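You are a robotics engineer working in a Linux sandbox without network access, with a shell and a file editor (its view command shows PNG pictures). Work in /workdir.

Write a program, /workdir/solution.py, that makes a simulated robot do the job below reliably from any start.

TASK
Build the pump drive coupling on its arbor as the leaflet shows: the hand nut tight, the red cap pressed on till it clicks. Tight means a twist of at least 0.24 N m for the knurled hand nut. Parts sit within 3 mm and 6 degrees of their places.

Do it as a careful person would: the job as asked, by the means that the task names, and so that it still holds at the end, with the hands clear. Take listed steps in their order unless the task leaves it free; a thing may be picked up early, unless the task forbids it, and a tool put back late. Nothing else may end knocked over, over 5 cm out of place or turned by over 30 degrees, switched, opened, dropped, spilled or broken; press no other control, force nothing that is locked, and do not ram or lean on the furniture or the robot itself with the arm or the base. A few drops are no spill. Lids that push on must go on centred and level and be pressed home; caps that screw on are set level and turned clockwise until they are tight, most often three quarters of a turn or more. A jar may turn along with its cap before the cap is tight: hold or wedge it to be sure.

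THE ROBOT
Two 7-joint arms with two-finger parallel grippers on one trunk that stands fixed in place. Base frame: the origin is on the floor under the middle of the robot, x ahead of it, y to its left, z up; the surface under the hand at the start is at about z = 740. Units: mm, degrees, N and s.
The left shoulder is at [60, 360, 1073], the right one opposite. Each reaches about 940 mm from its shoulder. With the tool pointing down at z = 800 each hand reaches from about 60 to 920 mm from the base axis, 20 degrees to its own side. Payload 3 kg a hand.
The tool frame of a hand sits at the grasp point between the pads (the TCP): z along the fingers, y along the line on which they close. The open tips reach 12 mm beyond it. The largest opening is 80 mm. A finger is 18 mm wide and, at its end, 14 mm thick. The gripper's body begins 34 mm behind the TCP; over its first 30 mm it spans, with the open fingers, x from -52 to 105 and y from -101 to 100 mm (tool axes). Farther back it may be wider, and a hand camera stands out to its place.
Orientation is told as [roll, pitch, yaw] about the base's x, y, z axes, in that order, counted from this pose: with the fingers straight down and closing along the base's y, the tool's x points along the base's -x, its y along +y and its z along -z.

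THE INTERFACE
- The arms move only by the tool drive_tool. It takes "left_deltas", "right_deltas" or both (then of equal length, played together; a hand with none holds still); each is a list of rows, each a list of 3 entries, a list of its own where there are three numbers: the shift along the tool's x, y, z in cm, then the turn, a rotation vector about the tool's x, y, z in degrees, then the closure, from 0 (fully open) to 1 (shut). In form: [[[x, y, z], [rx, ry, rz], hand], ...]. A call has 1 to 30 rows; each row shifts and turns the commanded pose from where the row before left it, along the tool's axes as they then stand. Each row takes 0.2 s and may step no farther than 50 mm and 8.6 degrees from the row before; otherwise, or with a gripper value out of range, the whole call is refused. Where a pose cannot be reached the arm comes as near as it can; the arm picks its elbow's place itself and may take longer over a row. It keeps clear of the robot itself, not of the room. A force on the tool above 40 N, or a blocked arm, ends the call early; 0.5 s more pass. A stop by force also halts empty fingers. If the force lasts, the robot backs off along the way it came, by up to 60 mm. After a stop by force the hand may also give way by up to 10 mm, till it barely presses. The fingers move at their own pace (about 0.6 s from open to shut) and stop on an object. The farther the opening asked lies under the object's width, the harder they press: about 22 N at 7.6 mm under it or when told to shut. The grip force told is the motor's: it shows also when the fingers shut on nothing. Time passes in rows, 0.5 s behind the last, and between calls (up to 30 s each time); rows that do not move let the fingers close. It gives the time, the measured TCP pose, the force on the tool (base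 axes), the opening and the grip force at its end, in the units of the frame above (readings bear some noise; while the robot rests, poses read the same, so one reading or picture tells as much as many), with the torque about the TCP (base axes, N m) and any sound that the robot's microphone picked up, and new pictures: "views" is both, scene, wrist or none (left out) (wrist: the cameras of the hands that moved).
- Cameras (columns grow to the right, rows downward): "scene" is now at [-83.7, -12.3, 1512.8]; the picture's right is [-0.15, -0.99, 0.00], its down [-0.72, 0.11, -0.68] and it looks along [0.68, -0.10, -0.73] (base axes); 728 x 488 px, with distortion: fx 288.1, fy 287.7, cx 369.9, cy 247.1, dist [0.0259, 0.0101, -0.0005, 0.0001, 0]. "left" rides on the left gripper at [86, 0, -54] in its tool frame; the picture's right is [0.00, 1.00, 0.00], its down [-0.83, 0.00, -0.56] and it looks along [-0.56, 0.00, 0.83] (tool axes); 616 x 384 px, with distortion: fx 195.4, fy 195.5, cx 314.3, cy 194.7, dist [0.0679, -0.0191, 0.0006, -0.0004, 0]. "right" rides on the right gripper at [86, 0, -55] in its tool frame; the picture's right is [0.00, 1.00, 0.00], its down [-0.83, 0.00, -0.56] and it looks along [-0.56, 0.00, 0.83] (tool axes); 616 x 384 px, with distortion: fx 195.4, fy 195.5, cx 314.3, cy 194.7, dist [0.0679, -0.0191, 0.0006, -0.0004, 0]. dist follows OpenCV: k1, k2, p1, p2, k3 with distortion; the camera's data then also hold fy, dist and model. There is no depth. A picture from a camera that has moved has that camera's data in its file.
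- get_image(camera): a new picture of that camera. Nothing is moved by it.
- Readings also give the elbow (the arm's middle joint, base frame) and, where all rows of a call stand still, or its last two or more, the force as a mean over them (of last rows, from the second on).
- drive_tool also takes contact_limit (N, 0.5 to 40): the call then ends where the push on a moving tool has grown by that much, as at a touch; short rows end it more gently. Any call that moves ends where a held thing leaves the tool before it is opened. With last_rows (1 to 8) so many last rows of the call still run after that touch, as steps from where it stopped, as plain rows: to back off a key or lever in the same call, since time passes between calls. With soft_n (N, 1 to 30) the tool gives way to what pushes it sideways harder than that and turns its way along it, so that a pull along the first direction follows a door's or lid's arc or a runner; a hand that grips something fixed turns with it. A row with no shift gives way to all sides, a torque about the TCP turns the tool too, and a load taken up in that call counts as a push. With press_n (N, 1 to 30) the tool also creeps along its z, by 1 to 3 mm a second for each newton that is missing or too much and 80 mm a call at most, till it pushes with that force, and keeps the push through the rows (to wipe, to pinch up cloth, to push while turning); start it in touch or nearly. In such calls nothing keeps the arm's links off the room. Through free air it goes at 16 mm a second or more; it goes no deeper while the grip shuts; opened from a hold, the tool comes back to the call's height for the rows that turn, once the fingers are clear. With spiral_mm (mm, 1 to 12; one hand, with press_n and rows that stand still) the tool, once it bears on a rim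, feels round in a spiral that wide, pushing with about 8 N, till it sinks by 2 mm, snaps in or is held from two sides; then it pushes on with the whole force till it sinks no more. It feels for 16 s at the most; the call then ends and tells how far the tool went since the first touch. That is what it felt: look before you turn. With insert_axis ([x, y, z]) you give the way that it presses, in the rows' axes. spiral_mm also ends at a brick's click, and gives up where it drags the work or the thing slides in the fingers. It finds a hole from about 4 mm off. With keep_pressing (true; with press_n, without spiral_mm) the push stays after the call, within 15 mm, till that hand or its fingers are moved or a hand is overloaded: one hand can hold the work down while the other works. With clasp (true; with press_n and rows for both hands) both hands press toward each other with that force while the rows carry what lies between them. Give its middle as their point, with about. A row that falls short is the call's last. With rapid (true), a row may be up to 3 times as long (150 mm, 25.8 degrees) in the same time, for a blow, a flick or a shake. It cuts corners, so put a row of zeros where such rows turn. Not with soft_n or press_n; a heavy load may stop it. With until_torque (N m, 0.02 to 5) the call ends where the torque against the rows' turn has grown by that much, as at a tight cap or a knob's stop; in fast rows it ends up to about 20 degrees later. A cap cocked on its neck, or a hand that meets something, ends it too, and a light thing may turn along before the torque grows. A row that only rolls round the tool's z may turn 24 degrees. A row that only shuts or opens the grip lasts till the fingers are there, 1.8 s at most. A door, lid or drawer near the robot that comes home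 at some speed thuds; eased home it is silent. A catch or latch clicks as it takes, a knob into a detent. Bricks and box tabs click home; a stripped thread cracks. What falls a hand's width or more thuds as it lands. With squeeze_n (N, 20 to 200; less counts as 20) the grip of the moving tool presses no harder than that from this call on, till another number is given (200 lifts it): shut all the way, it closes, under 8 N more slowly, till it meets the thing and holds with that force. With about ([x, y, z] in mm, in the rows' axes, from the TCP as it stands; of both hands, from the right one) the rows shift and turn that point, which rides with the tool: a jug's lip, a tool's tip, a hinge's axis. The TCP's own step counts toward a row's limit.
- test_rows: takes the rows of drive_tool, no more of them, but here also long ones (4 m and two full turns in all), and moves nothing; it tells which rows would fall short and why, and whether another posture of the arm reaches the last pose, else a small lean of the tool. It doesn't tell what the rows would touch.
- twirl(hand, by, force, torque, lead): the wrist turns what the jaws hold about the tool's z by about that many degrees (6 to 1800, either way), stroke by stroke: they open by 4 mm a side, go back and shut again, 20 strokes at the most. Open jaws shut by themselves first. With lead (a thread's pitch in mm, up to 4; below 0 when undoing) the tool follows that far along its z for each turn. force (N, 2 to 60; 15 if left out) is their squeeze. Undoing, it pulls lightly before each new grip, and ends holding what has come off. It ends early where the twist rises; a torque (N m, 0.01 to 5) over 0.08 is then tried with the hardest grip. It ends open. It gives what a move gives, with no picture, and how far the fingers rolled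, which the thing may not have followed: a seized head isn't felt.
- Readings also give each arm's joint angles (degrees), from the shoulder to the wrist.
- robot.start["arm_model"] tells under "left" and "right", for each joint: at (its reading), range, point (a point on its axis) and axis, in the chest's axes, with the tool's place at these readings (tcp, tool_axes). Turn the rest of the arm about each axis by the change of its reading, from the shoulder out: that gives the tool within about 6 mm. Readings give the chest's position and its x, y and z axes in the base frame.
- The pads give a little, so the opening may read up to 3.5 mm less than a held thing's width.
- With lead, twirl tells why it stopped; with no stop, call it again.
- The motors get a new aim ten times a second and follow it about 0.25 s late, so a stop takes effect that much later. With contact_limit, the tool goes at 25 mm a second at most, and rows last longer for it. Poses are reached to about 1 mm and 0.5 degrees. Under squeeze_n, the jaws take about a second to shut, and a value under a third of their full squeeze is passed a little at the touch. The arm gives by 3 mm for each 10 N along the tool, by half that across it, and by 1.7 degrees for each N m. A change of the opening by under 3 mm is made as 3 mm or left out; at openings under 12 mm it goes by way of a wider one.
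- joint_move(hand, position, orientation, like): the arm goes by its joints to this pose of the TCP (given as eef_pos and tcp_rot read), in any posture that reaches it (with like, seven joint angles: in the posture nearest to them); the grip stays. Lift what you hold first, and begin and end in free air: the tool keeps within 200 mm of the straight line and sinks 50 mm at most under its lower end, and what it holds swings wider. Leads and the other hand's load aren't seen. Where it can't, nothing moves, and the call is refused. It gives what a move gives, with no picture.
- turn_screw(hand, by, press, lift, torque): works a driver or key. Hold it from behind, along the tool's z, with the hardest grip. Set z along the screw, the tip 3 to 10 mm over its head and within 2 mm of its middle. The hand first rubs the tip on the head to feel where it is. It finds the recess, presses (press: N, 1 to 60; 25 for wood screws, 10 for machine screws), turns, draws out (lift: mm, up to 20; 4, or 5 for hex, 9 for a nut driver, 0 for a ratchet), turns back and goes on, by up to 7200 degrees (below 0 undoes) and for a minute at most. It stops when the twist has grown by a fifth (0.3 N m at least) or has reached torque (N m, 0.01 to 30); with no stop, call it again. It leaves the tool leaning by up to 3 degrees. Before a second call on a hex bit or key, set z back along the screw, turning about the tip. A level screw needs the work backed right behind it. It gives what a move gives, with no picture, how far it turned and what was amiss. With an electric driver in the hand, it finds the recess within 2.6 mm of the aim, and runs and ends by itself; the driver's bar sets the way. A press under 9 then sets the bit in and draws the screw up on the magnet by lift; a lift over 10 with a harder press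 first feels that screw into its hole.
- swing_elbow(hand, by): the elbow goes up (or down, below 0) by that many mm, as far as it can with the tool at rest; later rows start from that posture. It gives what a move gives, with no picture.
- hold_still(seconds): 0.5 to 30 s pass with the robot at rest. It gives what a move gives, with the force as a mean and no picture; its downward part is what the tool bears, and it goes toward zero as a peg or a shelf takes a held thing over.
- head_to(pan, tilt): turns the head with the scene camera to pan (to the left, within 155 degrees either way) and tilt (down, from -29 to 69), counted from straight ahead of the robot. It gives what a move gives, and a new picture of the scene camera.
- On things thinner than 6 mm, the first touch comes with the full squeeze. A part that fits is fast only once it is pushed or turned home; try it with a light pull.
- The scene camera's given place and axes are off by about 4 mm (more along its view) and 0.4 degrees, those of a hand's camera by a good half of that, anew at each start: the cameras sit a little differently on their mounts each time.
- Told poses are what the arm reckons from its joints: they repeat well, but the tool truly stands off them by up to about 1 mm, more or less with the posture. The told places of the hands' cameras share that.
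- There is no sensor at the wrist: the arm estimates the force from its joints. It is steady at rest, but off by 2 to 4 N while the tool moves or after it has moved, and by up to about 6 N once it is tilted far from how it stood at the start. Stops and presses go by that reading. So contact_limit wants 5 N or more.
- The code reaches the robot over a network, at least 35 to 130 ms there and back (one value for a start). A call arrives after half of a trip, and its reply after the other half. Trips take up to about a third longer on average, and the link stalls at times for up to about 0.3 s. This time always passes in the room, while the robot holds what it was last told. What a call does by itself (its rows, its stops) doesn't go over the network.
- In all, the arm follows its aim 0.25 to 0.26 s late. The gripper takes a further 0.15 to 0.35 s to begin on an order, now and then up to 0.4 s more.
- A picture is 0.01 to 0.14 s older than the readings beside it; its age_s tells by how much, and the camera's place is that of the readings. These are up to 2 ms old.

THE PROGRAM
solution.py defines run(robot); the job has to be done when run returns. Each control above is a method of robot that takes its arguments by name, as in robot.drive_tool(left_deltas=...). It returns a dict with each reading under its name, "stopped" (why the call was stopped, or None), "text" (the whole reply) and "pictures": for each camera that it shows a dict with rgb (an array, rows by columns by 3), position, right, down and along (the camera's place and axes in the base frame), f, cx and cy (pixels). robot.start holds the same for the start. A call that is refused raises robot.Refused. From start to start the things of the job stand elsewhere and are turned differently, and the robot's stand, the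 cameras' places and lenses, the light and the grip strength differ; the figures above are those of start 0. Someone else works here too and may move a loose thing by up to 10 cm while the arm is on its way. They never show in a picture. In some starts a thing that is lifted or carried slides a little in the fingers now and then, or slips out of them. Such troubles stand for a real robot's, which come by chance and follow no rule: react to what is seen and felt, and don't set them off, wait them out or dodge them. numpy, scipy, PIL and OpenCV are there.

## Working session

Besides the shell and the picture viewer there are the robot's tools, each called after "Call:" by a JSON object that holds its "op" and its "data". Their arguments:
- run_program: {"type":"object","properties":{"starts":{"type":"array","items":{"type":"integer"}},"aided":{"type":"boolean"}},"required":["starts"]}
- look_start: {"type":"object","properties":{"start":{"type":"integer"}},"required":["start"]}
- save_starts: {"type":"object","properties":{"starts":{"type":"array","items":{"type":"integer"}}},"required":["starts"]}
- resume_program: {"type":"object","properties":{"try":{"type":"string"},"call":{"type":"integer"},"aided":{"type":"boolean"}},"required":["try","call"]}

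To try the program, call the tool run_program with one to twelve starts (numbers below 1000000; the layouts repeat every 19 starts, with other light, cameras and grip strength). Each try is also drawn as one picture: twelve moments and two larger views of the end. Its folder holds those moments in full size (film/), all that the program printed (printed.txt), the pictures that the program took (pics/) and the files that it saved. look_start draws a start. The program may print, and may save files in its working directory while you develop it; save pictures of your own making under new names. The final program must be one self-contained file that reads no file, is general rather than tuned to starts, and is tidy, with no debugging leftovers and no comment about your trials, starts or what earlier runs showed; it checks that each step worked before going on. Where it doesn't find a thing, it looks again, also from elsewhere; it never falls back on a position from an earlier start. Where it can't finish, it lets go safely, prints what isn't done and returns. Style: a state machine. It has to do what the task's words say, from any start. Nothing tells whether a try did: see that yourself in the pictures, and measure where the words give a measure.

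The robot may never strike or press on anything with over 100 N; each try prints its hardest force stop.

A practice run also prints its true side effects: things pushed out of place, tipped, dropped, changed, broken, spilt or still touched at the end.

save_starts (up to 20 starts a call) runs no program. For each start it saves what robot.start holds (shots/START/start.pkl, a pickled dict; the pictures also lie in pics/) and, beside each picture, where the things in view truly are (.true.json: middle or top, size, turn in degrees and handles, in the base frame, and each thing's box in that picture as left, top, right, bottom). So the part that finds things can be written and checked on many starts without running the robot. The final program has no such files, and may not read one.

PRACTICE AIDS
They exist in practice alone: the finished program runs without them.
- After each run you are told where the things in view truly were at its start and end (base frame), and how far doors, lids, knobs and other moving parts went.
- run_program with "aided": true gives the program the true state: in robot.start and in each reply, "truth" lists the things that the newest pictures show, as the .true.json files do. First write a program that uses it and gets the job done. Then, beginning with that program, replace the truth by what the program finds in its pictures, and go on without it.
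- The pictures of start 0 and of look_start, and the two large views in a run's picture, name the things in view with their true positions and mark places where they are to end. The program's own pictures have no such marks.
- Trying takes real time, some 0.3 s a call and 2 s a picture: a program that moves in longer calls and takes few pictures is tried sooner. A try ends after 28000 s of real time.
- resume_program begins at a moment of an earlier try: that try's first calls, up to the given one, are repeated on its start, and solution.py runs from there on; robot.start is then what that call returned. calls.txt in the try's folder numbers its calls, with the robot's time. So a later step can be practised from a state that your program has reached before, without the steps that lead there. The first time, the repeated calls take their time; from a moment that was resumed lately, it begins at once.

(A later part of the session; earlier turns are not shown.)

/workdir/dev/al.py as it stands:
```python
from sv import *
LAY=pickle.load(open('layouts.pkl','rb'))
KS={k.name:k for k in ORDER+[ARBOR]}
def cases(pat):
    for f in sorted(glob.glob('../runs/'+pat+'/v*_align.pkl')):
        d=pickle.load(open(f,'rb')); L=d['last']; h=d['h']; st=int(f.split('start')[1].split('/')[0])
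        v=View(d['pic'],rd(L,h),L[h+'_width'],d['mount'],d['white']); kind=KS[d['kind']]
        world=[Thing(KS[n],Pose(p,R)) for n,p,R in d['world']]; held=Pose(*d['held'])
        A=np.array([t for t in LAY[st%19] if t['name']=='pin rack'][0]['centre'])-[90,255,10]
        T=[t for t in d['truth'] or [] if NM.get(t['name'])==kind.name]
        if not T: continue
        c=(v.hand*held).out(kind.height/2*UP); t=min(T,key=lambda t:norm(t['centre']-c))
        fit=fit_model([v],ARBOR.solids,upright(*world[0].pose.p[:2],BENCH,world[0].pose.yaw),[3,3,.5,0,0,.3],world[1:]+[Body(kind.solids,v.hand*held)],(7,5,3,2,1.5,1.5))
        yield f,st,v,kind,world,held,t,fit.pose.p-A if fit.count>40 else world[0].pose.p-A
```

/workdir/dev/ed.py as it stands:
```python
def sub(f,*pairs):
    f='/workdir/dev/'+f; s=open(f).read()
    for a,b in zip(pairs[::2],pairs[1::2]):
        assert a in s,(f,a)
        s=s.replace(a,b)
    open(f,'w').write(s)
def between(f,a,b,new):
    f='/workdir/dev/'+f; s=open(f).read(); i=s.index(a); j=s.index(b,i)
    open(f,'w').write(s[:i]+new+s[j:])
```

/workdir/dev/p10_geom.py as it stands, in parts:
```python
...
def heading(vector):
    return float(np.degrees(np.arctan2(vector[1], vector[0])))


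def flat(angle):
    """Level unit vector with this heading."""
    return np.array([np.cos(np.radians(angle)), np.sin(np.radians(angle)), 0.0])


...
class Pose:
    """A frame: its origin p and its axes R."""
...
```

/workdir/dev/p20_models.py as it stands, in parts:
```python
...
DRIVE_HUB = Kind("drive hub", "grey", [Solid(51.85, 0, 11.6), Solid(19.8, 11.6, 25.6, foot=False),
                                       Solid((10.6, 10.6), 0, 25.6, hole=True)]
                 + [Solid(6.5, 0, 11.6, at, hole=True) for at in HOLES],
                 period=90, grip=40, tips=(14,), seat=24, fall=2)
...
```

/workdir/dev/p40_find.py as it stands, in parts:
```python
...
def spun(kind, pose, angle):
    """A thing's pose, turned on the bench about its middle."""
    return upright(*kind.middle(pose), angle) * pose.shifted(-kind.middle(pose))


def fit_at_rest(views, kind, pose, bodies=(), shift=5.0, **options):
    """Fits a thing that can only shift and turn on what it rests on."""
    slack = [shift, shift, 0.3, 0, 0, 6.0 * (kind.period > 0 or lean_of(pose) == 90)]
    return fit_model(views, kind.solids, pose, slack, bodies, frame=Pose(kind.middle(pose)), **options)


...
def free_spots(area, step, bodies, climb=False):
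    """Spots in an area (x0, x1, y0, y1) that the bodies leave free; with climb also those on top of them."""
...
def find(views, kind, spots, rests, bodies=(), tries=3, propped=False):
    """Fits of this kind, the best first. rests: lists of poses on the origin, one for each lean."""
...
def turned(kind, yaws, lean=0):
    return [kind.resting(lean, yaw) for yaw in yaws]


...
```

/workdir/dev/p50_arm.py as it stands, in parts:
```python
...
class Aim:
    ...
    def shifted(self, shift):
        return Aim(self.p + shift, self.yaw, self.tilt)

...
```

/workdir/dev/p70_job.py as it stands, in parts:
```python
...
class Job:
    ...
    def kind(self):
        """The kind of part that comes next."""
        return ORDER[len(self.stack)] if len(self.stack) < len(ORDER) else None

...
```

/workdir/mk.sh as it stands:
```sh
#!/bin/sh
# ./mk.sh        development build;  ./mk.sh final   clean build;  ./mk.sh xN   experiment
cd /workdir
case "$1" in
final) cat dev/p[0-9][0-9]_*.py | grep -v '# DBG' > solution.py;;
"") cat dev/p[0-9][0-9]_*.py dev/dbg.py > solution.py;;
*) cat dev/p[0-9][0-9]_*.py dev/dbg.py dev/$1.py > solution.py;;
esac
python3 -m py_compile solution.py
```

```bash
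cd /workdir; sed -n 1,370p dev/p70_job.py
```

```text
# ---------------------------------------------------------------- the job

THREAD_PITCH = 1.75
NUT_HOME = 96.0
NUT_TWIST = 0.26
NUT_DRAG = 2.0
PUMP_HUB_PLAY = 2.5
FIRM_SQUEEZE = 30.0
SURE = 0.6
LOOKOUTS = [(470, 330), (710, 330), (710, 90), (470, 90)]


class Stuck(Exception):
    """The job can't go on."""


class Interrupted(Exception):
    """A move through free air ended early."""


class Job:
    """A state machine: each state does one step, checks it and returns the next state."""

    def __init__(self, robot):
        self.robot = robot
        self.arms = [Arm(robot, "left"), Arm(robot, "right")]
        self.arbor, self.calibrated, self.firm, self.clicked = None, False, False, False
        self.tall, self.holders, self.loose, self.stack = [], [], [], []
        self.views, self.refuted, self.fruitless = [], [], []
        self.fallen, self.unconfirmed = {}, []
        self.grasp = self.gripped = self.held = self.put = self.nut = None
        self.tries = collections.Counter()

    def run(self):
        state = self.find_arbor
        while state:
            note('STATE', state.__name__, self.kind and self.kind.name, self.arm.reply['time_s'])  # DBG
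            try:
                state = state()
            except Interrupted:
                state = self.recover
            except Exception as reason:
                note('GIVE UP', __import__('traceback').format_exc())  # DBG
                state = self.give_up(reason)

    # ---- what is known

    @property
    def kind(self):
        """The kind of part that comes next."""
        return ORDER[len(self.stack)] if len(self.stack) < len(ORDER) else None

    def bodies(self, but=None):
        known = [self.arbor] + self.stack + self.tall + self.holders + self.loose
        return [body for body in known if body not in (but, None)]

    def fitted(self, kind):
        return [thing for thing in self.stack if thing.kind is kind]

    def places(self):
        """The poses that the next part may have when it is home."""
        spots, yaw = [self.arbor.pose.p], self.arbor.pose.yaw
        if self.kind is PIN:
            spots = [self.stack[0].pose.out([*hole, 0]) for hole in HOLES]
        elif self.kind is BUSH:
            spots = [pin.pose.p for pin in self.fitted(PIN)]
        elif self.kind is PUMP_HUB:
            yaw += np.mean([wrap(heading(bush.pose.p - spots[0]) - yaw - HOLE_ANGLES[0], 90)
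                            for bush in self.fitted(BUSH)])
        return [upright(*spot[:2], self.arbor.pose.p[2] + self.kind.seat, yaw) for spot in spots
                if all(norm((spot - other.pose.p)[:2]) > 15 for other in self.fitted(self.kind))]

    def place(self):
        """The place that the present part is bound for."""
        return min(self.places(), key=lambda place: norm(place.p - self.put.place.p))

    def host(self):
        """The part that takes the present one, or None if the arbor does."""
        return min(self.fitted({PIN: DRIVE_HUB, BUSH: PIN}.get(self.kind)), default=None,
                   key=lambda thing: norm(thing.pose.p - self.put.place.p))

    def holding(self):
        return self.grasp.holds(self.arm.width)

    def rise(self):
        """How far the held part is above its place."""
        return (self.arm.pose * self.held).p[2] - self.put.place.p[2]

    def count(self, what):
        """Counts a try at a step of the present part, and gives the number of those before it."""
        self.tries[what, len(self.stack)] += 1
        return self.tries[what, len(self.stack)] - 1

    def attempt(self, what, most):
        done = self.count(what)
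        if done >= most:
            raise Stuck(f"{most} tries to {what} failed")
        return done

    def credit(self, thing):
        """How far to believe in a thing: the less, the more often the hand has come for it in vain."""
        return 0.7 ** sum(other.kind is thing.kind and norm(other.centre - thing.centre) < 15 for other in self.refuted)

    def tried_in_vain(self, grasp):
        """Tells whether the hand has failed to get down to a grasp much like this one."""
        aim = grasp.aim
        return any(arm is grasp.arm and norm(other.p - aim.p) < 8 and abs(other.yaw - aim.yaw) < 12
                   and abs(other.tilt - aim.tilt) < 3 for arm, other in self.fruitless)

    def shift_arbor(self, pose):
        change = pose * self.arbor.pose.inverse()
        for thing in self.stack:
            thing.pose = change * thing.pose
        self.arbor.pose = self.arm.arbor = pose

    def register(self, view, part):
        """Moves the arbor and all on it to where this view shows them."""
        start = upright(*self.arbor.pose.p[:2], BENCH, self.arbor.pose.yaw)
        fit = fit_model([view], ARBOR.solids, start, [3, 3, 0.5, 0, 0, 0.3], self.bodies(self.arbor) + [part],
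                        (7, 5, 3, 2, 1.5, 1.5))
        note('  register', fit.pose.p - self.arbor.pose.p, fit.support, fit.count)  # DBG
        if fit.support > 0.45 and fit.count > 40:
            self.shift_arbor(fit.pose)

    # ---- moving about

    def way_to(self, arm, aim):
        """Aims from where the hand is, up, across and down to this aim; None if there is no way."""
        start, end = (point.at_height(max(point.p[2], TRAVEL)) for point in (arm.aim, aim))
        across = route(arm, start, end, self.tall)
        if across:
            way = [start] + across + [aim]
            if clearance(arm.elbow_path(way), self.tall, 2 * ELBOW_ROOM) > ELBOW_ROOM:
                return way
            note('  elbow refused', aim.p, aim.yaw, aim.tilt)  # DBG
        return None

    def can_go(self, arm, aim):
        self.use(arm)
        way = self.way_to(arm, aim)
        return bool(way) and arm.reaches(way)

    def glide(self, *aims, **options):
        """Moves the working hand through free air."""
        if self.arm.move(*aims, rest=2, **options):
            raise Interrupted

    def go(self, aim):
        way = self.way_to(self.arm, aim)
        if not way:
            raise Interrupted
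        self.glide(*way)

    def park(self):
        """Takes the working hand home; if the elbow is in the way, the arm is first set right in the open."""
        arm = self.arm
        if norm(arm.aim.p - arm.home.p) > 1:
            halts = [arm.home] if self.way_to(arm, arm.home) else [Aim([500, 100 * arm.side, 1100], 0), arm.home]
            for halt in halts:
                self.glide(*self.way_to(arm, halt) or [arm.aim.at_height(max(arm.aim.p[2], TRAVEL)), halt])
                arm.untwist()

    def use(self, arm):
        """Makes this the working arm, and takes the other one out of its way."""
        if arm is not self.arm:
            self.park()
            self.arm = arm
            if arm.arbor:
                self.shift_arbor(arm.arbor)

    def straighten(self):
        """Lets the working arm start afresh from home if its elbow has wandered far."""
        if abs(self.arm.joints[2]) > 40:
            self.park()

    # ---- looking

    def look_round(self, round_number):
        """Pictures of the bench from both hands; each round takes them from other places."""
        shift, yaw = [(0, 0), (-45, 20), (-20, -20), (-70, 0)][round_number % 4]
        views = []
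        self.straighten()
        for arm in sorted(self.arms, key=lambda arm: arm is not self.arm):
            self.use(arm)
            arm.closure = 0.0
            for x, y in LOOKOUTS[::(-1) ** round_number]:
                aim = Aim([x + shift, (y + shift / 2) * arm.side, 950], yaw * arm.side)
                if self.way_to(arm, aim):
                    self.go(aim)
                    views.append(arm.look())
        return views

    def look_about(self, spot):
        """Pictures of a spot from close by, from each side that the nearer hand can get to."""
        arm, views = self.arms[int(spot[1] < 0)], []
        self.use(arm)
        arm.closure = 0.0
        for yaw in arm.easy_yaw(spot) + np.array([-135, -45, 45, 135]):
            for back, height in itertools.product((50, 130, 210), (BENCH + 120, TRAVEL)):
                aim = Aim(spot - back * flat(yaw), yaw).at_height(height)
                if arm.strain(aim) < 8 and room_above(arm, aim, (80,), self.bodies()) > 10 and self.can_go(arm, aim):
                    self.go(aim)
                    views.append(arm.look())
                    break
        return views

    def search(self, kind, views, area, fallen=False, propped=False):
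        """The things of this kind that the views show in an area, the likeliest first."""
        rests = [turned(kind, range(0, 180, 10 if kind is PIN else 15) if lean == 90 or kind is RACK else [0], lean)
                 for lean in (kind.leans if fallen else [0])]
        if kind is WASHER:
            rests.append([kind.resting().raised(STAND.height)])
        bodies = self.bodies()
        spots = free_spots(area, 3 if kind.radius < 40 else 6, bodies, fallen)
        tries = 3 + ORDER[len(self.stack):].count(kind) + 2 * (kind is PIN)
        things = [Thing(kind, fit.pose, fit.support) for fit in find(views, kind, spots, rests, bodies, tries, propped)]
        for thing in things:
            thing.support *= self.credit(thing)
        return sorted(things, key=lambda thing: -thing.support)

    # ---- states: finding things

    def find_arbor(self):
        round_number = self.attempt("find the arbor and the leaflet", 3)
        self.arbor, self.tall = None, []
        for arm in self.arms:
            self.arm = arm
            self.glide(arm.aim.at_height(arm.home.p[2]), arm.home)
        self.views = self.look_round(round_number)
        fits = find(self.views, ARBOR, free_spots((400, 900, -400, 400), 6, []), [turned(ARBOR, range(-90, 90, 15))])
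        if not fits:
            return self.find_arbor
        self.arbor = Thing(ARBOR, fits[0].pose, margin=1)
        x, y, _ = self.arbor.pose.p
        fits = find(self.views, LEAFLET, free_spots((x + 90, x + 330, y - 280, y + 280), 6, []),
                    [[upright(0, 0, 0, yaw) for yaw in range(-12, 13, 3)]], [self.arbor])
        if not fits:
            return self.find_arbor
        leaflet = Thing(LEAFLET, fits[0].pose, margin=8)
        self.tall = [leaflet] + find_walls(self.views, self.arbor.pose.p, [self.arbor, leaflet])
        return self.calibrate

    def calibrate(self):
        """Corrects each hand's camera by looking at the bare arbor from three sides."""
        self.attempt("calibrate the cameras", 3)
        for arm in sorted(self.arms, key=lambda arm: arm is not self.arm):
            self.use(arm)
            above, views = self.arbor.pose.p + (ARBOR_TIP + 38) * UP, []
            for yaw in (0, 90, 180):
                (self.glide if views else self.go)(Aim(above, -arm.side * yaw))
                views.append(arm.look())
            fit = fit_model(views, ARBOR.solids, self.arbor.pose, [10, 10, 0.7, 0, 0, 3],
                            reaches=(9, 7, 5, 3, 2, 1.5, 1.5), mount_slack=[3, 3, 3, 0.3, 0.3, 0.3])
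            note('  calib', fit.pose.p, fit.pose.yaw, fit.support, fit.mount)  # DBG
            if fit.support < 0.4:
                return self.calibrate
            arm.mount = fit.mount
            self.shift_arbor(fit.pose)
            for view in self.views:
                if view.white is arm.white:
                    view.correct(arm.mount)
            self.views += views[::2]
        self.tall[0].pose = fit_at_rest(self.views, LEAFLET, self.tall[0].pose, shift=10).pose
        self.calibrated = True
        return self.take_stock

    def survey(self):
        """Takes new pictures of the bench; from the second time on also round the arbor and where the part fell."""
        self.robot.seen = {}; self.robot.tag = 'sv'  # DBG
        round_number = self.attempt("find the part where a hand can take it", 8)
        self.views = self.look_round(1 + round_number)
        if round_number:
            self.views += self.look_about(self.arbor.pose.p)
            if self.kind in self.fallen:
                self.views += self.look_about(self.fallen[self.kind])
        return self.take_stock

    def take_stock(self):
        """Finds the loose parts and their holders in the newest round of pictures."""
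        stands = [holder for holder in self.holders if holder.kind is STAND]
        self.holders, self.loose = [], []
        x, y, _ = self.arbor.pose.p
        area = (x - 375, x + 390, y - 615, y + 560)
        wanted = collections.Counter(ORDER[len(self.stack):])

        def candidates(kind):
            found = [] if kind in self.fallen else self.search(kind, self.views, area)
            if sum(thing.support > 0.55 for thing in found) < wanted[kind]:
                found = self.search(kind, self.views, area, fallen=True)
            return found

        self.holders += self.search(RACK, self.views, area)[:1]
        for kind in (DRIVE_HUB, PUMP_HUB, BUSH, CAP):
            if wanted[kind]:
                self.loose += candidates(kind)[:wanted[kind]]
        brass = [candidates(kind) for kind in (COLLAR, NUT) if wanted[kind]]
        pairs = [pair for pair in itertools.product(*filter(None, brass))
                 if len(pair) < 2 or norm(pair[0].centre - pair[1].centre) > NUT.radius]
        self.loose += max(pairs, key=lambda pair: sum(thing.support for thing in pair), default=[])
        for washer in candidates(WASHER)[:1] if wanted[WASHER] else []:
            self.loose.append(washer)
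            if abs(washer.pose.p[2] - BENCH - STAND.height) < 2:
                stands = [Thing(STAND, fit_stand(self.views, washer), margin=0.5)]
        self.holders += stands
        if wanted[PIN]:
            self.loose += candidates(PIN)[:wanted[PIN]]
        dbg_stock(self); self.robot.tag = ''  # DBG
        return self.choose

    def study(self):
        """Looks from several sides at a part that lies or is in doubt."""
        part = self.grasp.part
        self.attempt("make the part out", 12)
        self.robot.tag = 'st'  # DBG
        views = self.look_about(part.centre)
        self.robot.tag = ''  # DBG
        part.studied = True
        if views:
            self.loose.remove(part)
            x, y, _ = part.centre
            found = self.search(part.kind, views, (x - 30, x + 30, y - 30, y + 30), fallen=True, propped=True)[:1]
            for thing in found: note('  study', thing.centre - part.centre, thing.lean, thing.pose.R[:, 2], thing.support, dbg_truth(self, thing.pose))  # DBG
            if found and found[0].support > 0.45 * self.credit(found[0]):
                found[0].studied = True
                self.loose += found
            else:
                self.refuted.append(part)
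        return self.choose

    # ---- states: taking a part

    def choose(self):
        """Picks the part to take next and the way to take it."""
        if self.kind is None:
            return self.finish
        parts = [part for part in self.loose if part.kind is self.kind]
        if not parts:
            return self.survey
        self.straighten()
        options = ranked_grasps(self.arms, parts, self.places(), self.bodies())
        for _, grasp in itertools.islice((two for two in options if not self.tried_in_vain(two[1])), 60):
            cost = _  # DBG
            self.grasp, part = grasp, grasp.part
            maybe_overturned = self.kind in self.fallen and not self.kind.flips
            if not part.studied and (part.lean or part.support < SURE or maybe_overturned):
                return self.study
            if self.can_go(grasp.arm, grasp.aim):
                g = self.grasp; note('  grasp', g.arm.name, g.aim.p, g.aim.yaw, g.tilt, 'o', g.opening, 'tip', g.tip, g.along, g.aside, g.back, 'sk', g.skew, 'cost', cost, 'q3', g.arm.joints[2])  # DBG
                return self.approach
        if self.tall[0].margin > 3:
            self.tall[0].margin = 3
            return self.choose
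        self.refuted += parts
        return self.survey

    def approach(self):
        """Looks at the part and its neighbours from above, then at the part from close by."""
        grasp, part, arm = self.grasp, self.grasp.part, self.arm
        self.attempt("get at the part", 14)
        arm.closure = 0.0
        self.go(grasp.aim.at_height(TRAVEL))
        if not self.undisturbed(arm.look(), part) and self.count("look for what was moved") < 2:
            return self.survey
        if grasp.room(self.bodies(part)) <= 0:
            return self.choose
        arm.closure = 1 - grasp.opening / 80
        self.glide(grasp.aim.raised(35))
```

```bash
cd /workdir; sed -n 371,700p dev/p70_job.py; cat dev/se.py
```

```text
        fit = examine([arm.look()], part.kind, part.pose, self.bodies(part))
        note('  close', fit.pose.p - part.pose.p, fit.pose.yaw, fit.support, fit.count, dbg_truth(self, fit.pose))  # DBG
        if fit.support > 0.4:
            part.pose = fit.pose
        elif not part.studied:
            return self.miss
        return self.grip if grasp.room(self.bodies(part)) > -1 else self.choose

    def undisturbed(self, view, part):
        """Tells whether the part and what stands round it are still there, and fits them anew."""
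        for thing in self.loose + self.holders:
            if norm(thing.centre - part.centre) < 240:
                fit = examine([view], thing.kind, thing.pose, self.bodies(thing))
                note('   nb', thing.kind.name, fit.pose.p - thing.pose.p, round(fit.support, 2), fit.count)  # DBG
                if fit.count >= 12 and thing.support > 0.5 and fit.support < (0.15 if thing.kind is PIN else 0.35):
                    return False
                if fit.count >= 12 and fit.support > 0.7 and thing in self.loose and not thing.studied:
                    thing.pose = fit.pose
        return True

    def grip(self):
        grasp, part, arm = self.grasp, self.grasp.part, self.arm
        stopped = arm.move(*[grasp.aim.raised(rise) for rise in (25, 4, 2, 0)], step=10, contact_limit=8)
        if norm(arm.pose.p - grasp.aim.p) > 3.5:
            note('  grip short', arm.pose.p - grasp.aim.p, arm.force, stopped)  # DBG
            self.fruitless.append((arm, grasp.aim))
            self.glide(arm.aim.at_height(TRAVEL))
            return self.miss if "force" in (stopped or "") else self.choose
        self.held = self.gripped = grasp.hold(arm.pose)
        arm.open_to(0)
        note('  width', arm.width, 'held', self.held.p)  # DBG
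        if not self.holding():
            self.held = None
            arm.open_to(grasp.opening)
            return self.miss
        self.loose.remove(part)
        self.put, self.clicked = None, False
        arm.move(arm.aim.raised(20), step=10, free=False)
        return self.carry

    def miss(self):
        """The part wasn't as it seemed: the hand draws back to look again."""
        print(f"The {self.kind.name} could not be taken where it was seen; looking again.")
        self.refuted.append(self.grasp.part)
        self.glide(self.arm.aim.at_height(TRAVEL))
        return self.survey

    def carry(self):
        """Brings the part over its place; where this hold doesn't allow that, it is set down to be taken anew."""
        if not self.holding():
            return self.lost
        if self.grasp.skew or self.grasp.part.suspect:
            return self.stage
        options = ranked_puts(self.arm, self.kind, self.held, self.places(), self.bodies())
        for _, put in itertools.islice(options, 25):
            if self.can_go(self.arm, put.aim(self.held, put.drop)):
                note('  put', put.yaw, put.aim(self.held).tilt, put.drop, 'cost', _)  # DBG
                self.put = put
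                self.go(put.aim(self.held).at_height(TRAVEL))
                return self.align
        return self.stage

    def stage(self):
        """Sets the part down, so that it can be looked at and taken anew."""
        if not self.holding():
            return self.lost
        self.attempt("get a hold that suits the place", 6)
        self.loose.append(self.set_down())
        return self.choose

    def set_down(self):
        """Lays the held part on a free spot of the bench, and gives it as it should lie there."""
        arm, kind, bodies = self.arm, self.kind, self.bodies()

        def options():
            for spot in grid(range(400, 600, 30), range(-240, 241, 30), BENCH):
                room = clearance(spot[None], bodies, 150) - kind.radius
                cost = 20 * crowding(room / 5 - 3) + abs(spot[1]) / 40
                for yaw in arm.easy_yaw(spot) + 45 * arm.side + np.arange(-180, 181, 45):
                    put = bench_put(self.grasp, self.held, spot, yaw)
                    sideways = abs(wrap(yaw - heading(spot - arm.shoulder), 180))
                    yield cost + sideways / 10 + arm.strain(put.aim(self.held)), put

        for _, put in itertools.islice(cheapest_first(options(), lambda put: crowding(
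                put_room(arm, kind, self.held, put, bodies))), 25):
            if self.can_go(arm, put.aim(self.held, put.drop)):
                self.go(put.aim(self.held, 30))
                low = put.aim(self.held, put.drop - 0.5)
                break
        else:
            low = arm.aim.at_height(BENCH + finger_depth(arm.aim.tilt))
        note('  set down', low.p, low.yaw, low.tilt)  # DBG
        arm.move(low, step=5, free=False, contact_limit=7)
        part = Thing(kind, arm.pose * self.held, support=0.5)
        self.fallen[kind] = part.centre
        self.let_go()
        return part

    def let_go(self):
        self.arm.open_to(self.arm.width + 11, rest=1)
        self.held = None
        self.arm.move(self.arm.aim.raised(40), step=10, rest=2)

    def lost(self):
        """The part has left the fingers; over its place it may have fallen home."""
        print(f"The {self.kind.name} has slipped out of the fingers; looking for it.")
        self.held, self.fallen[self.kind] = None, self.arm.pose.p
        self.attempt("keep hold of the part", 6)
        self.glide(self.arm.aim.at_height(max(self.arm.aim.p[2], TRAVEL)))
        over_place = self.put and norm((self.arm.pose.p - self.put.place.p)[:2]) < 40
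        return self.inspect if over_place else self.survey

    def recover(self):
        """Goes on after a move that ended early."""
        if self.held and not self.holding():
            return self.lost
        print("A move ended early; planning anew.")
        self.attempt("get through without a touch", 4)
        if self.held:
            return self.carry
        self.park()
        return self.screw if self.nut else self.survey if self.calibrated else self.find_arbor

    # ---- states: putting it on

    def align(self):
        """Holds the part just over its place and measures both; a pin in doubt also higher up, clear of the arbor."""
        arm, kind = self.arm, self.kind
        again = self.attempt("set the part on its place", 15) % 4
        if again == 3:
            return self.stage
        if arm.move(self.put.aim(self.held, min(kind.hover, self.rise() + 8)), step=10, rest=2, contact_limit=8):
            arm.move(arm.aim.raised(12), step=10, rest=2)
        if not self.holding():
            return self.lost
        self.robot.note = dict(kind=kind.name, held=(self.held.p, self.held.R), mount=arm.mount, white=arm.white, world=[(b.kind.name, b.pose.p, b.pose.R) for b in [self.arbor] + self.stack]); self.robot.tag = 'align'  # DBG
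        view = arm.look()
        self.robot.note = dict(mount=arm.mount, white=arm.white); self.robot.tag = ''  # DBG
        self.register(view, Body(kind.solids, arm.pose * self.held))
        fit = find_in_hand(view, kind, self.held, self.bodies())
        if kind is PIN and (again or norm(fit.pose.p - self.held.p) > 4):
            note('  doubt', fit.pose.p - self.held.p, fit.support)  # DBG
            self.glide(arm.aim.raised(70), step=20)
            self.robot.note = dict(kind=kind.name, held=(self.held.p, self.held.R), mount=arm.mount, white=arm.white, world=[(b.kind.name, b.pose.p, b.pose.R) for b in [self.arbor] + self.stack]); self.robot.tag = 'clear'  # DBG
            fit = find_in_hand(arm.look(), kind, self.held, self.bodies())
            self.robot.note = dict(mount=arm.mount, white=arm.white); self.robot.tag = ''  # DBG
        note('  inhand', upright(0, 0, 0, arm.aim.yaw).into((arm.pose * fit.pose).p - (arm.pose * self.held).p), rotvec(fit.pose.R @ self.held.R.T)[1], fit.support, fit.count, dbg_truth(self, arm.pose * fit.pose))  # DBG
        if fit.support > 0.4:
            self.held = fit.pose
        host = self.host()
        if host:
            others = self.bodies(host) + [Body(kind.solids, view.hand * self.held)]
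            fit = fit_model([view], host.kind.solids, host.pose, [0.7, 0.7, 0.2, 0, 0, 1], others, (3, 2, 1.5, 1.5))
            note('  host', fit.pose.p - host.pose.p, fit.pose.yaw - host.pose.yaw, fit.support, fit.count)  # DBG
            if fit.support > 0.4:
                host.pose = fit.pose
        self.put.place = self.place()
        if kind.period:
            self.put.yaw += wrap(self.put.place.yaw - (self.put.aim(self.held).pose * self.held).yaw, kind.period)
        if put_room(arm, kind, self.held, self.put, self.bodies()) < -2:
            return self.carry
        self.glide(self.put.aim(self.held, self.rise()), step=10)
        return self.insert

    def insert(self):
        """Lowers the part, and feels for the way where it meets something."""
        arm, put = self.arm, self.put
        arm.sounds, felt = "", []
        slid = max(0.0, (arm.pose * self.gripped).p[2] - (arm.pose * self.held).p[2] - 2)
        while self.rise() > put.drop + 2.5:
            before = self.rise()
            arm.move(arm.aim.raised((put.drop or -1.5) - slid - before), step=2.5, free=False, contact_limit=7)
            note('  down', round(self.rise(), 1), arm.force, (arm.pose * self.held).p[:2] - put.place.p[:2])  # DBG
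            if not self.holding():
                return self.lost
            if before - self.rise() < 1.5 and self.rise() > put.drop + 2.5:
                if felt and felt[-1] - self.rise() < 5:
                    return self.align
                felt.append(self.rise())
                arm.press(8, spiral_mm=3)
                note('  spiral', round(self.rise(), 1), arm.force, (arm.pose * self.held).p[:2] - put.place.p[:2])  # DBG
        return {CAP: self.press_cap, PUMP_HUB: self.take_up_play}.get(self.kind, self.release)

    def take_up_play(self):
        """Turns the pump hub back through its play on the bushes, since the nut will drag it clockwise."""
        aim = self.arm.aim
        back = np.clip(wrap(self.arbor.pose.yaw + NUT_DRAG - self.put.place.yaw, 90), 0, PUMP_HUB_PLAY)
        self.arm.move(Aim(aim.p, aim.yaw + back, aim.tilt), rest=2, free=False)
        note('  play', back, self.arm.force, self.arm.torque)  # DBG
        return self.release

    def press_cap(self):
        for force in (10, 14):
            if "snap" not in self.arm.sounds:
                self.arm.press(force)
                note('  press', self.rise(), self.arm.sounds)  # DBG
        self.clicked = "snap" in self.arm.sounds
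        return self.release

    def release(self):
        self.let_go()
        return self.inspect

    def seated(self, pose):
        """Fits the present part at this pose or above it: in one picture if that is plain, else in several."""
        kind, home = self.kind, self.arbor.pose.inverse() * pose
        views, fits = [], []
        for look in (lambda: [self.arm.look()], lambda: self.look_about(pose.p)):
            for view in look():
                self.register(view, Body(kind.solids, self.arbor.pose * home))
                views.append(view)
                fits.append(fits_along_seat(view, kind, self.arbor.pose * home, self.bodies()))
            best = best_of_all_views(views, kind, fits, self.bodies())
            note('  seat', len(views), best.support, best.count)  # DBG
            if best.support > (0.72 if kind is PIN else 0.55):
                break
        note('  inspect', best.pose.p - pose.p, best.pose.yaw - pose.yaw, best.support, best.count, dbg_truth(self, best.pose))  # DBG
        return best

    def inspect(self):
        """Checks that the part sits where it belongs; one that sits too high is taken again."""
        kind, fit = self.kind, self.seated(self.place())
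        if fit.support < 0.42:
            self.fallen[kind] = fit.pose.p
            return self.survey
        too_high = fit.pose.p[2] - self.place().p[2]
        if kind is CAP and not self.clicked and too_high < 8:
            return self.push_cap
        if too_high > 3.5:
            self.loose.append(Thing(kind, fit.pose, studied=True))
            return self.choose
        part = Thing(kind, fit.pose.raised(-too_high), margin=1)
        if kind is NUT:
            self.nut = part
            return self.screw
        self.stack.append(part)
        return self.choose

    def push_cap(self):
        """Presses the cap on with the tips of the shut fingers."""
        arm, top = self.arm, self.place().p + CAP.height * UP
        force = 20 + 7 * self.attempt("make the cap click", 2)
        arm.closure = 1.0
        self.go(Aim(top + 28 * UP, arm.easy_yaw(top)))
        arm.move(arm.aim.raised(-18), step=2.5, free=False, contact_limit=6)
        arm.press(force)
        self.clicked = "snap" in arm.sounds
        note('  push', arm.pose.p - top, arm.force, arm.sounds)  # DBG
        arm.move(arm.aim.raised(40), step=10, rest=2)
        arm.open_to(40)
        return self.inspect

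    # ---- states: the nut

    def nut_gap(self):
        return self.nut.pose.p[2] - self.arbor.pose.p[2] - NUT_HOME

    def stroke(self, angle, **options):
        """Grips the nut, turns it clockwise and lets go; gives the angle turned."""
        arm, nut = self.arm, self.nut
        start = Aim(nut.pose.p + (NUT.tips[0] + finger_depth(0)) * UP, arm.easy_yaw(nut.pose.p) + angle / 2)
        arm.closure = 1 - (NUT.grip + 14) / 80
        if norm((arm.aim.p - start.p)[:2]) > 5 or abs(arm.aim.tilt) > 3:
            self.go(start.raised(40))
        arm.move(start.at_height(arm.aim.p[2]), start, rest=1)
        arm.open_to(0)
        self.firm = arm.squeeze > FIRM_SQUEEZE
        if not self.holding():
            arm.open_to(NUT.grip + 14)
            raise Stuck("the nut does not sit on its thread")
        room = max(0.0, self.nut_gap())
        arm.move(Aim(start.p - min(room, THREAD_PITCH * angle / 360) * UP, start.yaw - angle), free=False, **options)
        angle = start.yaw - arm.aim.yaw
        note('  stroke', angle, nut.pose.p[2] - BENCH, arm.width, arm.force, arm.torque)  # DBG
        pull = np.clip(0.06 * arm.force, -0.6, 0.6) * [1, 1, 0]
        nut.pose = nut.pose.shifted(pull - min(room, THREAD_PITCH * angle / 360) * UP)
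        arm.open_to(NUT.grip + 14)
        return angle

    def screw(self):
        """Runs the nut down its thread."""
        while self.nut_gap() > 0.1:
            self.stroke(220)
        return self.tighten

    def tighten(self):
        """Turns the nut till it stands against the asked twist, and sees that it is down."""
        last = self.attempt("tighten the nut", 8) >= 5
        for _ in range(1 if self.firm else 4):
            self.stroke(150)
        tight = all(self.stroke(60, until_torque=NUT_TWIST) < 40 for _ in range(2))
        self.glide(self.arm.aim.raised(40), step=10)
        fit = self.seated(self.place().raised(NUT_HOME - NUT.seat))
        note('  nut', tight, fit.pose.p - self.arbor.pose.p, fit.support, dbg_truth(self, fit.pose))  # DBG
        if fit.pose.p[2] - self.arbor.pose.p[2] > NUT.seat - 2:
            self.nut = None
            self.loose.append(Thing(NUT, fit.pose, studied=True, suspect=True))
            return self.choose
        if fit.pose.p[2] - self.arbor.pose.p[2] > NUT_HOME + 2.5:
            self.nut.pose = fit.pose
            return self.screw
        if not tight and not last:
            return self.tighten
        if not tight:
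            self.unconfirmed.append("the nut is down, but the fingers slip on it below the asked twist")
        self.stack.append(self.nut)
        self.nut = None
        return self.choose

    # ---- the end

    def finish(self):
        self.park()
        print(f"Not done: {'; '.join(self.unconfirmed)}." if self.unconfirmed else "The coupling is built.")

    def give_up(self, reason):
        try:
            if self.held and self.holding():
                self.set_down()
            self.park()
        except (Interrupted, self.robot.Refused):
            print("The hand could not be taken clear.")
        if self.kind:
            print(f"Not done: {', '.join(kind.name for kind in ORDER[len(self.stack):])} ({reason}).")


def run(robot):
    robot = Spy(robot)  # DBG
    Job(robot).run()
# dataset for seated(): first inspect views, with the part there (pos) and places that are still empty (neg)
from al import *
import re
def sets(pat):
    for d in sorted(glob.glob('../runs/'+pat)):
        st=None; states={}
        for l in open(d+'/log.txt'):
            if l.startswith('STATE'): st=l[6:].rsplit(' ',1)[0]; first=True
            m=re.match(r'   pic (\d+)',l)
            if m: states[int(m[1])]=(st,first); first=False
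        al=None
        for f in sorted(glob.glob(d+'/v*.pkl')):
            s,first=states.get(int(os.path.basename(f)[1:4]),('',0))
            if f.endswith('align.pkl'): al=f
            if not(s.startswith('inspect') and first and al): continue
            A=pickle.load(open(al,'rb')); D=pickle.load(open(f,'rb')); h=D['h']
            if not D['truth'] or h!=A['h']: continue
            v=View(D['pic'],rd(D['last'],h),D['last'][h+'_width'],A['mount'],A['white'])
            world=[Thing(KS[n],Pose(p,R)) for n,p,R in A['world']]; kind=KS[A['kind']]
            job=Job.__new__(Job); job.arbor=world[0]; job.stack=world[1:]; job.tall=[]; job.holders=[]; job.loose=[]; job.arm=type('A',(),{})()
            hp=(rd(A['last'],h)*Pose(*A['held'])).p
            place=min(job.places(),key=lambda p:norm((p.p-hp)[:2]))
            before=job.arbor.pose; job.register(v,Body(kind.solids,place)); place=job.arbor.pose*before.inverse()*place
            T=[t for t in D['truth'] if NM.get(t['name'])==kind.name and norm(t['centre']-kind.middle(place))<5]
            if not T: continue
            yield f,v,kind,place,job.bodies(),True
            if kind in(NUT,CAP): continue
            job.stack.append(Thing(kind,place))
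            for p in job.places(): yield f,v,job.kind,p,job.bodies(),False
def score(v,kind,pose,bodies):
    slack=np.array([0.7,0.7,2,0,0,2*(kind.period>0)])
    fit=fit_model([v],kind.solids,pose,slack,bodies)
    return fit
if __name__=='__main__':
    R=[]
    for pat in sys.argv[2:]:
        for f,v,kind,p,b,pos in sets(pat):
            fit=score(v,kind,p,b)
            m=PaintMap([v],kind.paint,b).match(kind,fit.pose) if kind is not PIN else 1
            R.append((f,kind.name,pos,fit.support,fit.count,m))
    pickle.dump(R,open(sys.argv[1],'wb'))
```

```bash
cd /workdir/dev; PYTHONPATH=. python3 - <<'E'
from ed import *
between('p40_find.py','    if kind.period:\n        nudges','    fits = [fit_at_rest([view]','''    if kind.period == 90:
        starts = [spun(kind, pose, yaw).shifted(nearer * flat(heading(chosen[0].eye - pose.p)))
                  for nearer in (0, 12) for yaw in range(-40, 50, 10)]
    elif kind.period:
        starts = [pose * Pose([x, y, 0]) for x in (-8, 0, 8) for y in (-42, -8, 0, 8, 42)]
    if kind.period:
        pose = max((fit_at_rest(chosen[:1], kind, start, bodies) for start in starts), key=lambda fit: fit.support).pose
''')
E
cd ..; ./mk.sh; cd dev; cat al.py | head -40; cat >> r94.py <<'E'

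B=[arbor,leaf]+walls
for c in ((947,262),(960,270),(935,255)):
    x,y=c
    for fit in find(st,DRIVE_HUB,free_spots((x-30,x+30,y-30,y+30),6,B,True),[turned(DRIVE_HUB,[0])],B,4,True): print(c,fit.pose.p,fit.pose.yaw,fit.support,fit.count)
E
python3 r94.py; grep -n "stock\|study\|STATE\|GIVE\|grasp" ../runs/041_start94/log.txt | head -80
```

```text
from sv import *
LAY=pickle.load(open('layouts.pkl','rb'))
KS={k.name:k for k in ORDER+[ARBOR]}
def cases(pat):
    for f in sorted(glob.glob('../runs/'+pat+'/v*_align.pkl')):
        d=pickle.load(open(f,'rb')); L=d['last']; h=d['h']; st=int(f.split('start')[1].split('/')[0])
        v=View(d['pic'],rd(L,h),L[h+'_width'],d['mount'],d['white']); kind=KS[d['kind']]
        world=[Thing(KS[n],Pose(p,R)) for n,p,R in d['world']]; held=Pose(*d['held'])
        A=np.array([t for t in LAY[st%19] if t['name']=='pin rack'][0]['centre'])-[90,255,10]
        T=[t for t in d['truth'] or [] if NM.get(t['name'])==kind.name]
        if not T: continue
        c=(v.hand*held).out(kind.height/2*UP); t=min(T,key=lambda t:norm(t['centre']-c))
        fit=fit_model([v],ARBOR.solids,upright(*world[0].pose.p[:2],BENCH,world[0].pose.yaw),[3,3,.5,0,0,.3],world[1:]+[Body(kind.solids,v.hand*held)],(7,5,3,2,1.5,1.5))
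        yield f,st,v,kind,world,held,t,fit.pose.p-A if fit.count>40 else world[0].pose.p-A
[(0.0, np.float64(420.0)), (-89.99999999999999, np.float64(630.0))]
['v128_l_st.pkl', 'v163_l_st.pkl', 'v264_l_st.pkl', 'v299_l_st.pkl']
[733.09 285.14 911.62] [947.56 263.11 740.18] 0.7556319236755371 222 0.9036544489784695
[733.09 285.55 911.92] [947.39 263.04 740.17] 0.7638459801673889 222 0.902982367049506
[734.01 285.05 912.12] [947.98 263.07 740.14] 0.7721922993659973 222 0.8938001012037232
[732.5  286.34 911.92] [947.65 263.12 740.15] 0.7529405951499939 218 0.9031615290148725
(947, 262) [947.65 263.09 740.15] 0.6997348546795904 0.7223226296048004 884
(960, 270) [947.65 263.09 740.15] 0.5778625587277989 0.7274703458358085 884
(935, 255) [947.64 263.09 740.16] 0.5679282523288658 0.7234023985141929 884
1:STATE find_arbor drive hub 0.0
10:STATE calibrate drive hub 34.5
19:STATE take_stock drive hub 69.3
20:   stock leaflet [852.13 -77.6  739.96] 1 1.0 err [-88.9   5.4  -1.5] tilt 0 yaw 0.4
21:   stock pin rack [774.84 240.67 740.01] 0 0.8 err [-0.2  0.7  0. ] tilt 0 yaw 0.2
22:   stock washer stand [ 667.5  -285.05  740.24] 149 1.0 err [-0.5 -2.   0.2] tilt 0 yaw -0.4
23:   stock drive hub [888.5  324.59 740.03] -4 0.78 err [ 0.5  1.6 -0.2] tilt 0 yaw 1.2
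24:   stock pump hub [ 420.28 -175.39  740.01] -28 0.81 err [ 0.3 -1.4 -0.3] tilt 0 yaw 0.1
25:   stock bush [ 761.52 -361.67  739.99] 0 0.86 err [ 0.5 -1.7 -0.5] tilt 0
26:   stock bush [ 696.09 -172.56  739.99] 0 0.82 err [ 0.1 -0.6 -0.5] tilt 0
27:   stock bush [ 889.78 -398.61  740.01] 0 0.76 err [ 2.8 -2.6 -0.5] tilt 0
28:   stock bush [762.66  26.83 740.01] 0 0.75 err [ 0.7 -0.2 -0.5] tilt 0
29:   stock cap [716.62 327.22 739.99] 0 0.93 err [-0.4  0.2 -0.4] tilt 0
30:   stock collar [659.84 318.25 739.99] 0 0.95 err [-0.2  0.2 -0.1] tilt 0
31:   stock nut [ 539.96 -206.71  740.  ] 0 0.83 err [ 1.  -1.7 -0.1] tilt 0
32:   stock washer [ 667.7  -285.41  752.  ] 0 0.85 err [-0.3 -2.4 -0.2] tilt 0
33:   stock pin [505.07 301.76 740.  ] 0 0.9 err [ 0.1  0.8 -0.5] tilt 0
34:   stock pin [770.56  66.6  739.99] 0 0.86 err [ 0.6 -0.4 -0.5] tilt 0
35:   stock pin [727.92 238.14 740.  ] 0 0.77 err [-0.1  1.1 -0.5] tilt 0
36:   stock pin [ 632.85 -104.21  740.  ] 0 0.7 err [ 0.9 -1.2 -0.5] tilt 0
37:STATE choose drive hub 69.3
38:  grasp left [887.14 322.96 768.88] -130.0 45 o 62.0 tip 14 0.0 0 0 sk 0.0 cost 20.34 q3 13.4
39:STATE approach drive hub 57.7
48:STATE miss drive hub 100.1
49:STATE survey drive hub 102.4
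58:STATE take_stock drive hub 132.8
59:   stock leaflet [852.13 -77.6  739.96] 1 1.0 err [-88.9   5.4  -1.5] tilt 0 yaw 0.4
60:   stock pin rack [775.18 240.66 739.97] 0 0.78 err [ 0.2  0.7 -0. ] tilt 0 yaw 0.3
61:   stock washer stand [ 667.63 -285.36  739.97] 150 1.0 err [-0.4 -2.4 -0. ] tilt 0 yaw 0.8
62:   stock drive hub [959.54 273.34 740.03] -28 0.28 err [12.5 11.3 -0.2] tilt 0 yaw -26.9
63:   stock pump hub [ 420.36 -175.21  740.06] -28 0.84 err [ 0.4 -1.2 -0.2] tilt 0 yaw 0.2
64:   stock bush [ 761.4  -362.05  740.01] 0 0.88 err [ 0.4 -2.  -0.5] tilt 0
65:   stock bush [ 696.46 -172.6   739.99] 0 0.85 err [ 0.5 -0.6 -0.5] tilt 0
66:   stock bush [763.53  26.88 739.99] 0 0.78 err [ 1.5 -0.1 -0.5] tilt 0
67:   stock bush [ 889.06 -397.93  740.  ] 0 0.75 err [ 2.1 -1.9 -0.5] tilt 0
68:   stock cap [717.77 328.12 740.  ] 0 0.82 err [ 0.8  1.1 -0.4] tilt 0
69:   stock collar [660.87 319.24 739.99] 0 0.93 err [ 0.9  1.2 -0.1] tilt 0
70:   stock nut [ 539.68 -206.69  740.  ] 0 0.79 err [ 0.7 -1.7 -0.1] tilt 0
71:   stock washer [ 667.56 -285.    752.  ] 0 0.8 err [-0.4 -2.  -0.2] tilt 0
72:   stock pin [506.15 302.54 740.  ] 0 0.91 err [ 1.2  1.5 -0.5] tilt 0
73:   stock pin [772.3   66.95 739.99] 0 0.88 err [ 2.3 -0.  -0.5] tilt 0
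74:   stock pin [ 632.72 -103.62  739.99] 0 0.59 err [ 0.7 -0.6 -0.5] tilt 0
75:   stock pin [730.51 238.85 740.  ] 0 0.4 err [ 2.5  1.8 -0.5] tilt 0
76:STATE choose drive hub 132.8
77:STATE choose drive hub 132.8
78:STATE survey drive hub 132.8
91:STATE take_stock drive hub 205.1
92:   stock leaflet [852.13 -77.6  739.96] 1 1.0 err [-88.9   5.4  -1.5] tilt 0 yaw 0.4
93:   stock pin rack [775.82 240.67 740.  ] 0 0.78 err [ 0.8  0.7 -0. ] tilt 0 yaw 0.3
94:   stock washer stand [ 667.63 -285.    740.13] 148 1.0 err [-0.4 -2.   0.1] tilt 0 yaw -0.7
95:   stock drive hub [959.41 268.42 740.  ] -20 0.2 err [12.4  6.4 -0.2] tilt 0 yaw -19.2
96:   stock pump hub [ 420.31 -175.4   740.06] -28 0.82 err [ 0.3 -1.4 -0.2] tilt 0 yaw 0.1
97:   stock bush [761.62  25.24 740.01] 0 0.89 err [-0.4 -1.8 -0.5] tilt 0
98:   stock bush [ 888.28 -397.88  740.  ] 0 0.86 err [ 1.3 -1.9 -0.5] tilt 0
99:   stock bush [ 761.86 -361.97  739.99] 0 0.84 err [ 0.9 -2.  -0.5] tilt 0
100:   stock bush [ 695.87 -173.11  740.  ] 0 0.79 err [-0.1 -1.1 -0.5] tilt 0
101:   stock cap [716.79 326.7  739.99] 0 0.91 err [-0.2 -0.3 -0.4] tilt 0
102:   stock collar [660.03 318.91 739.99] 0 0.88 err [ 0.   0.9 -0.1] tilt 0
103:   stock nut [ 539.34 -207.19  740.  ] 0 0.73 err [ 0.3 -2.2 -0.1] tilt 0
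104:   stock washer [ 667.77 -285.05  752.  ] 0 0.78 err [-0.2 -2.  -0.2] tilt 0
105:   stock pin [506.15 301.65 739.99] 0 0.93 err [ 1.2  0.6 -0.5] tilt 0
106:   stock pin [770.01  65.98 740.  ] 0 0.87 err [ 0.  -1.  -0.5] tilt 0
107:   stock pin [729.43 237.96 740.  ] 0 0.84 err [ 1.4  1.  -0.5] tilt 0
108:   stock pin [ 631.5  -105.31  740.01] 0 0.75 err [-0.5 -2.3 -0.5] tilt 0
109:STATE choose drive hub 205.1
111:STATE survey drive hub 230.9
125:STATE take_stock drive hub 286.8
126:   stock leaflet [852.13 -77.6  739.96] 1 1.0 err [-88.9   5.4  -1.5] tilt 0 yaw 0.4
127:   stock pin rack [775.81 240.96 739.99] 0 0.8 err [ 0.8  1.  -0. ] tilt 0 yaw 0.3
128:   stock washer stand [ 668.1  -285.31  740.15] 149 1.0 err [ 0.1 -2.3  0.2] tilt 0 yaw -0.2
129:   stock drive hub [948.61 263.53 739.97] 0 0.38 err [ 1.6  1.5 -0.2] tilt 0 yaw 0.7
130:   stock pump hub [ 420.35 -175.18  740.  ] -28 0.84 err [ 0.3 -1.2 -0.3] tilt 0 yaw 0.2
131:   stock bush [761.98  25.5  740.01] 0 0.9 err [-0.  -1.5 -0.5] tilt 0
132:   stock bush [ 761.73 -362.81  740.01] 0 0.83 err [ 0.7 -2.8 -0.5] tilt 0
133:   stock bush [ 695.86 -173.2   740.  ] 0 0.82 err [-0.1 -1.2 -0.5] tilt 0
134:   stock bush [ 889.12 -398.    740.  ] 0 0.77 err [ 2.1 -2.  -0.5] tilt 0
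135:   stock cap [716.97 326.84 739.98] 0 0.9 err [-0.  -0.2 -0.4] tilt 0
136:   stock collar [659.87 318.84 740.  ] 0 0.88 err [-0.1  0.8 -0.1] tilt 0
137:   stock nut [ 539.41 -207.01  739.99] 0 0.72 err [ 0.4 -2.  -0.1] tilt 0
138:   stock washer [ 668.27 -284.59  751.99] 0 0.8 err [ 0.3 -1.6 -0.2] tilt 0
```

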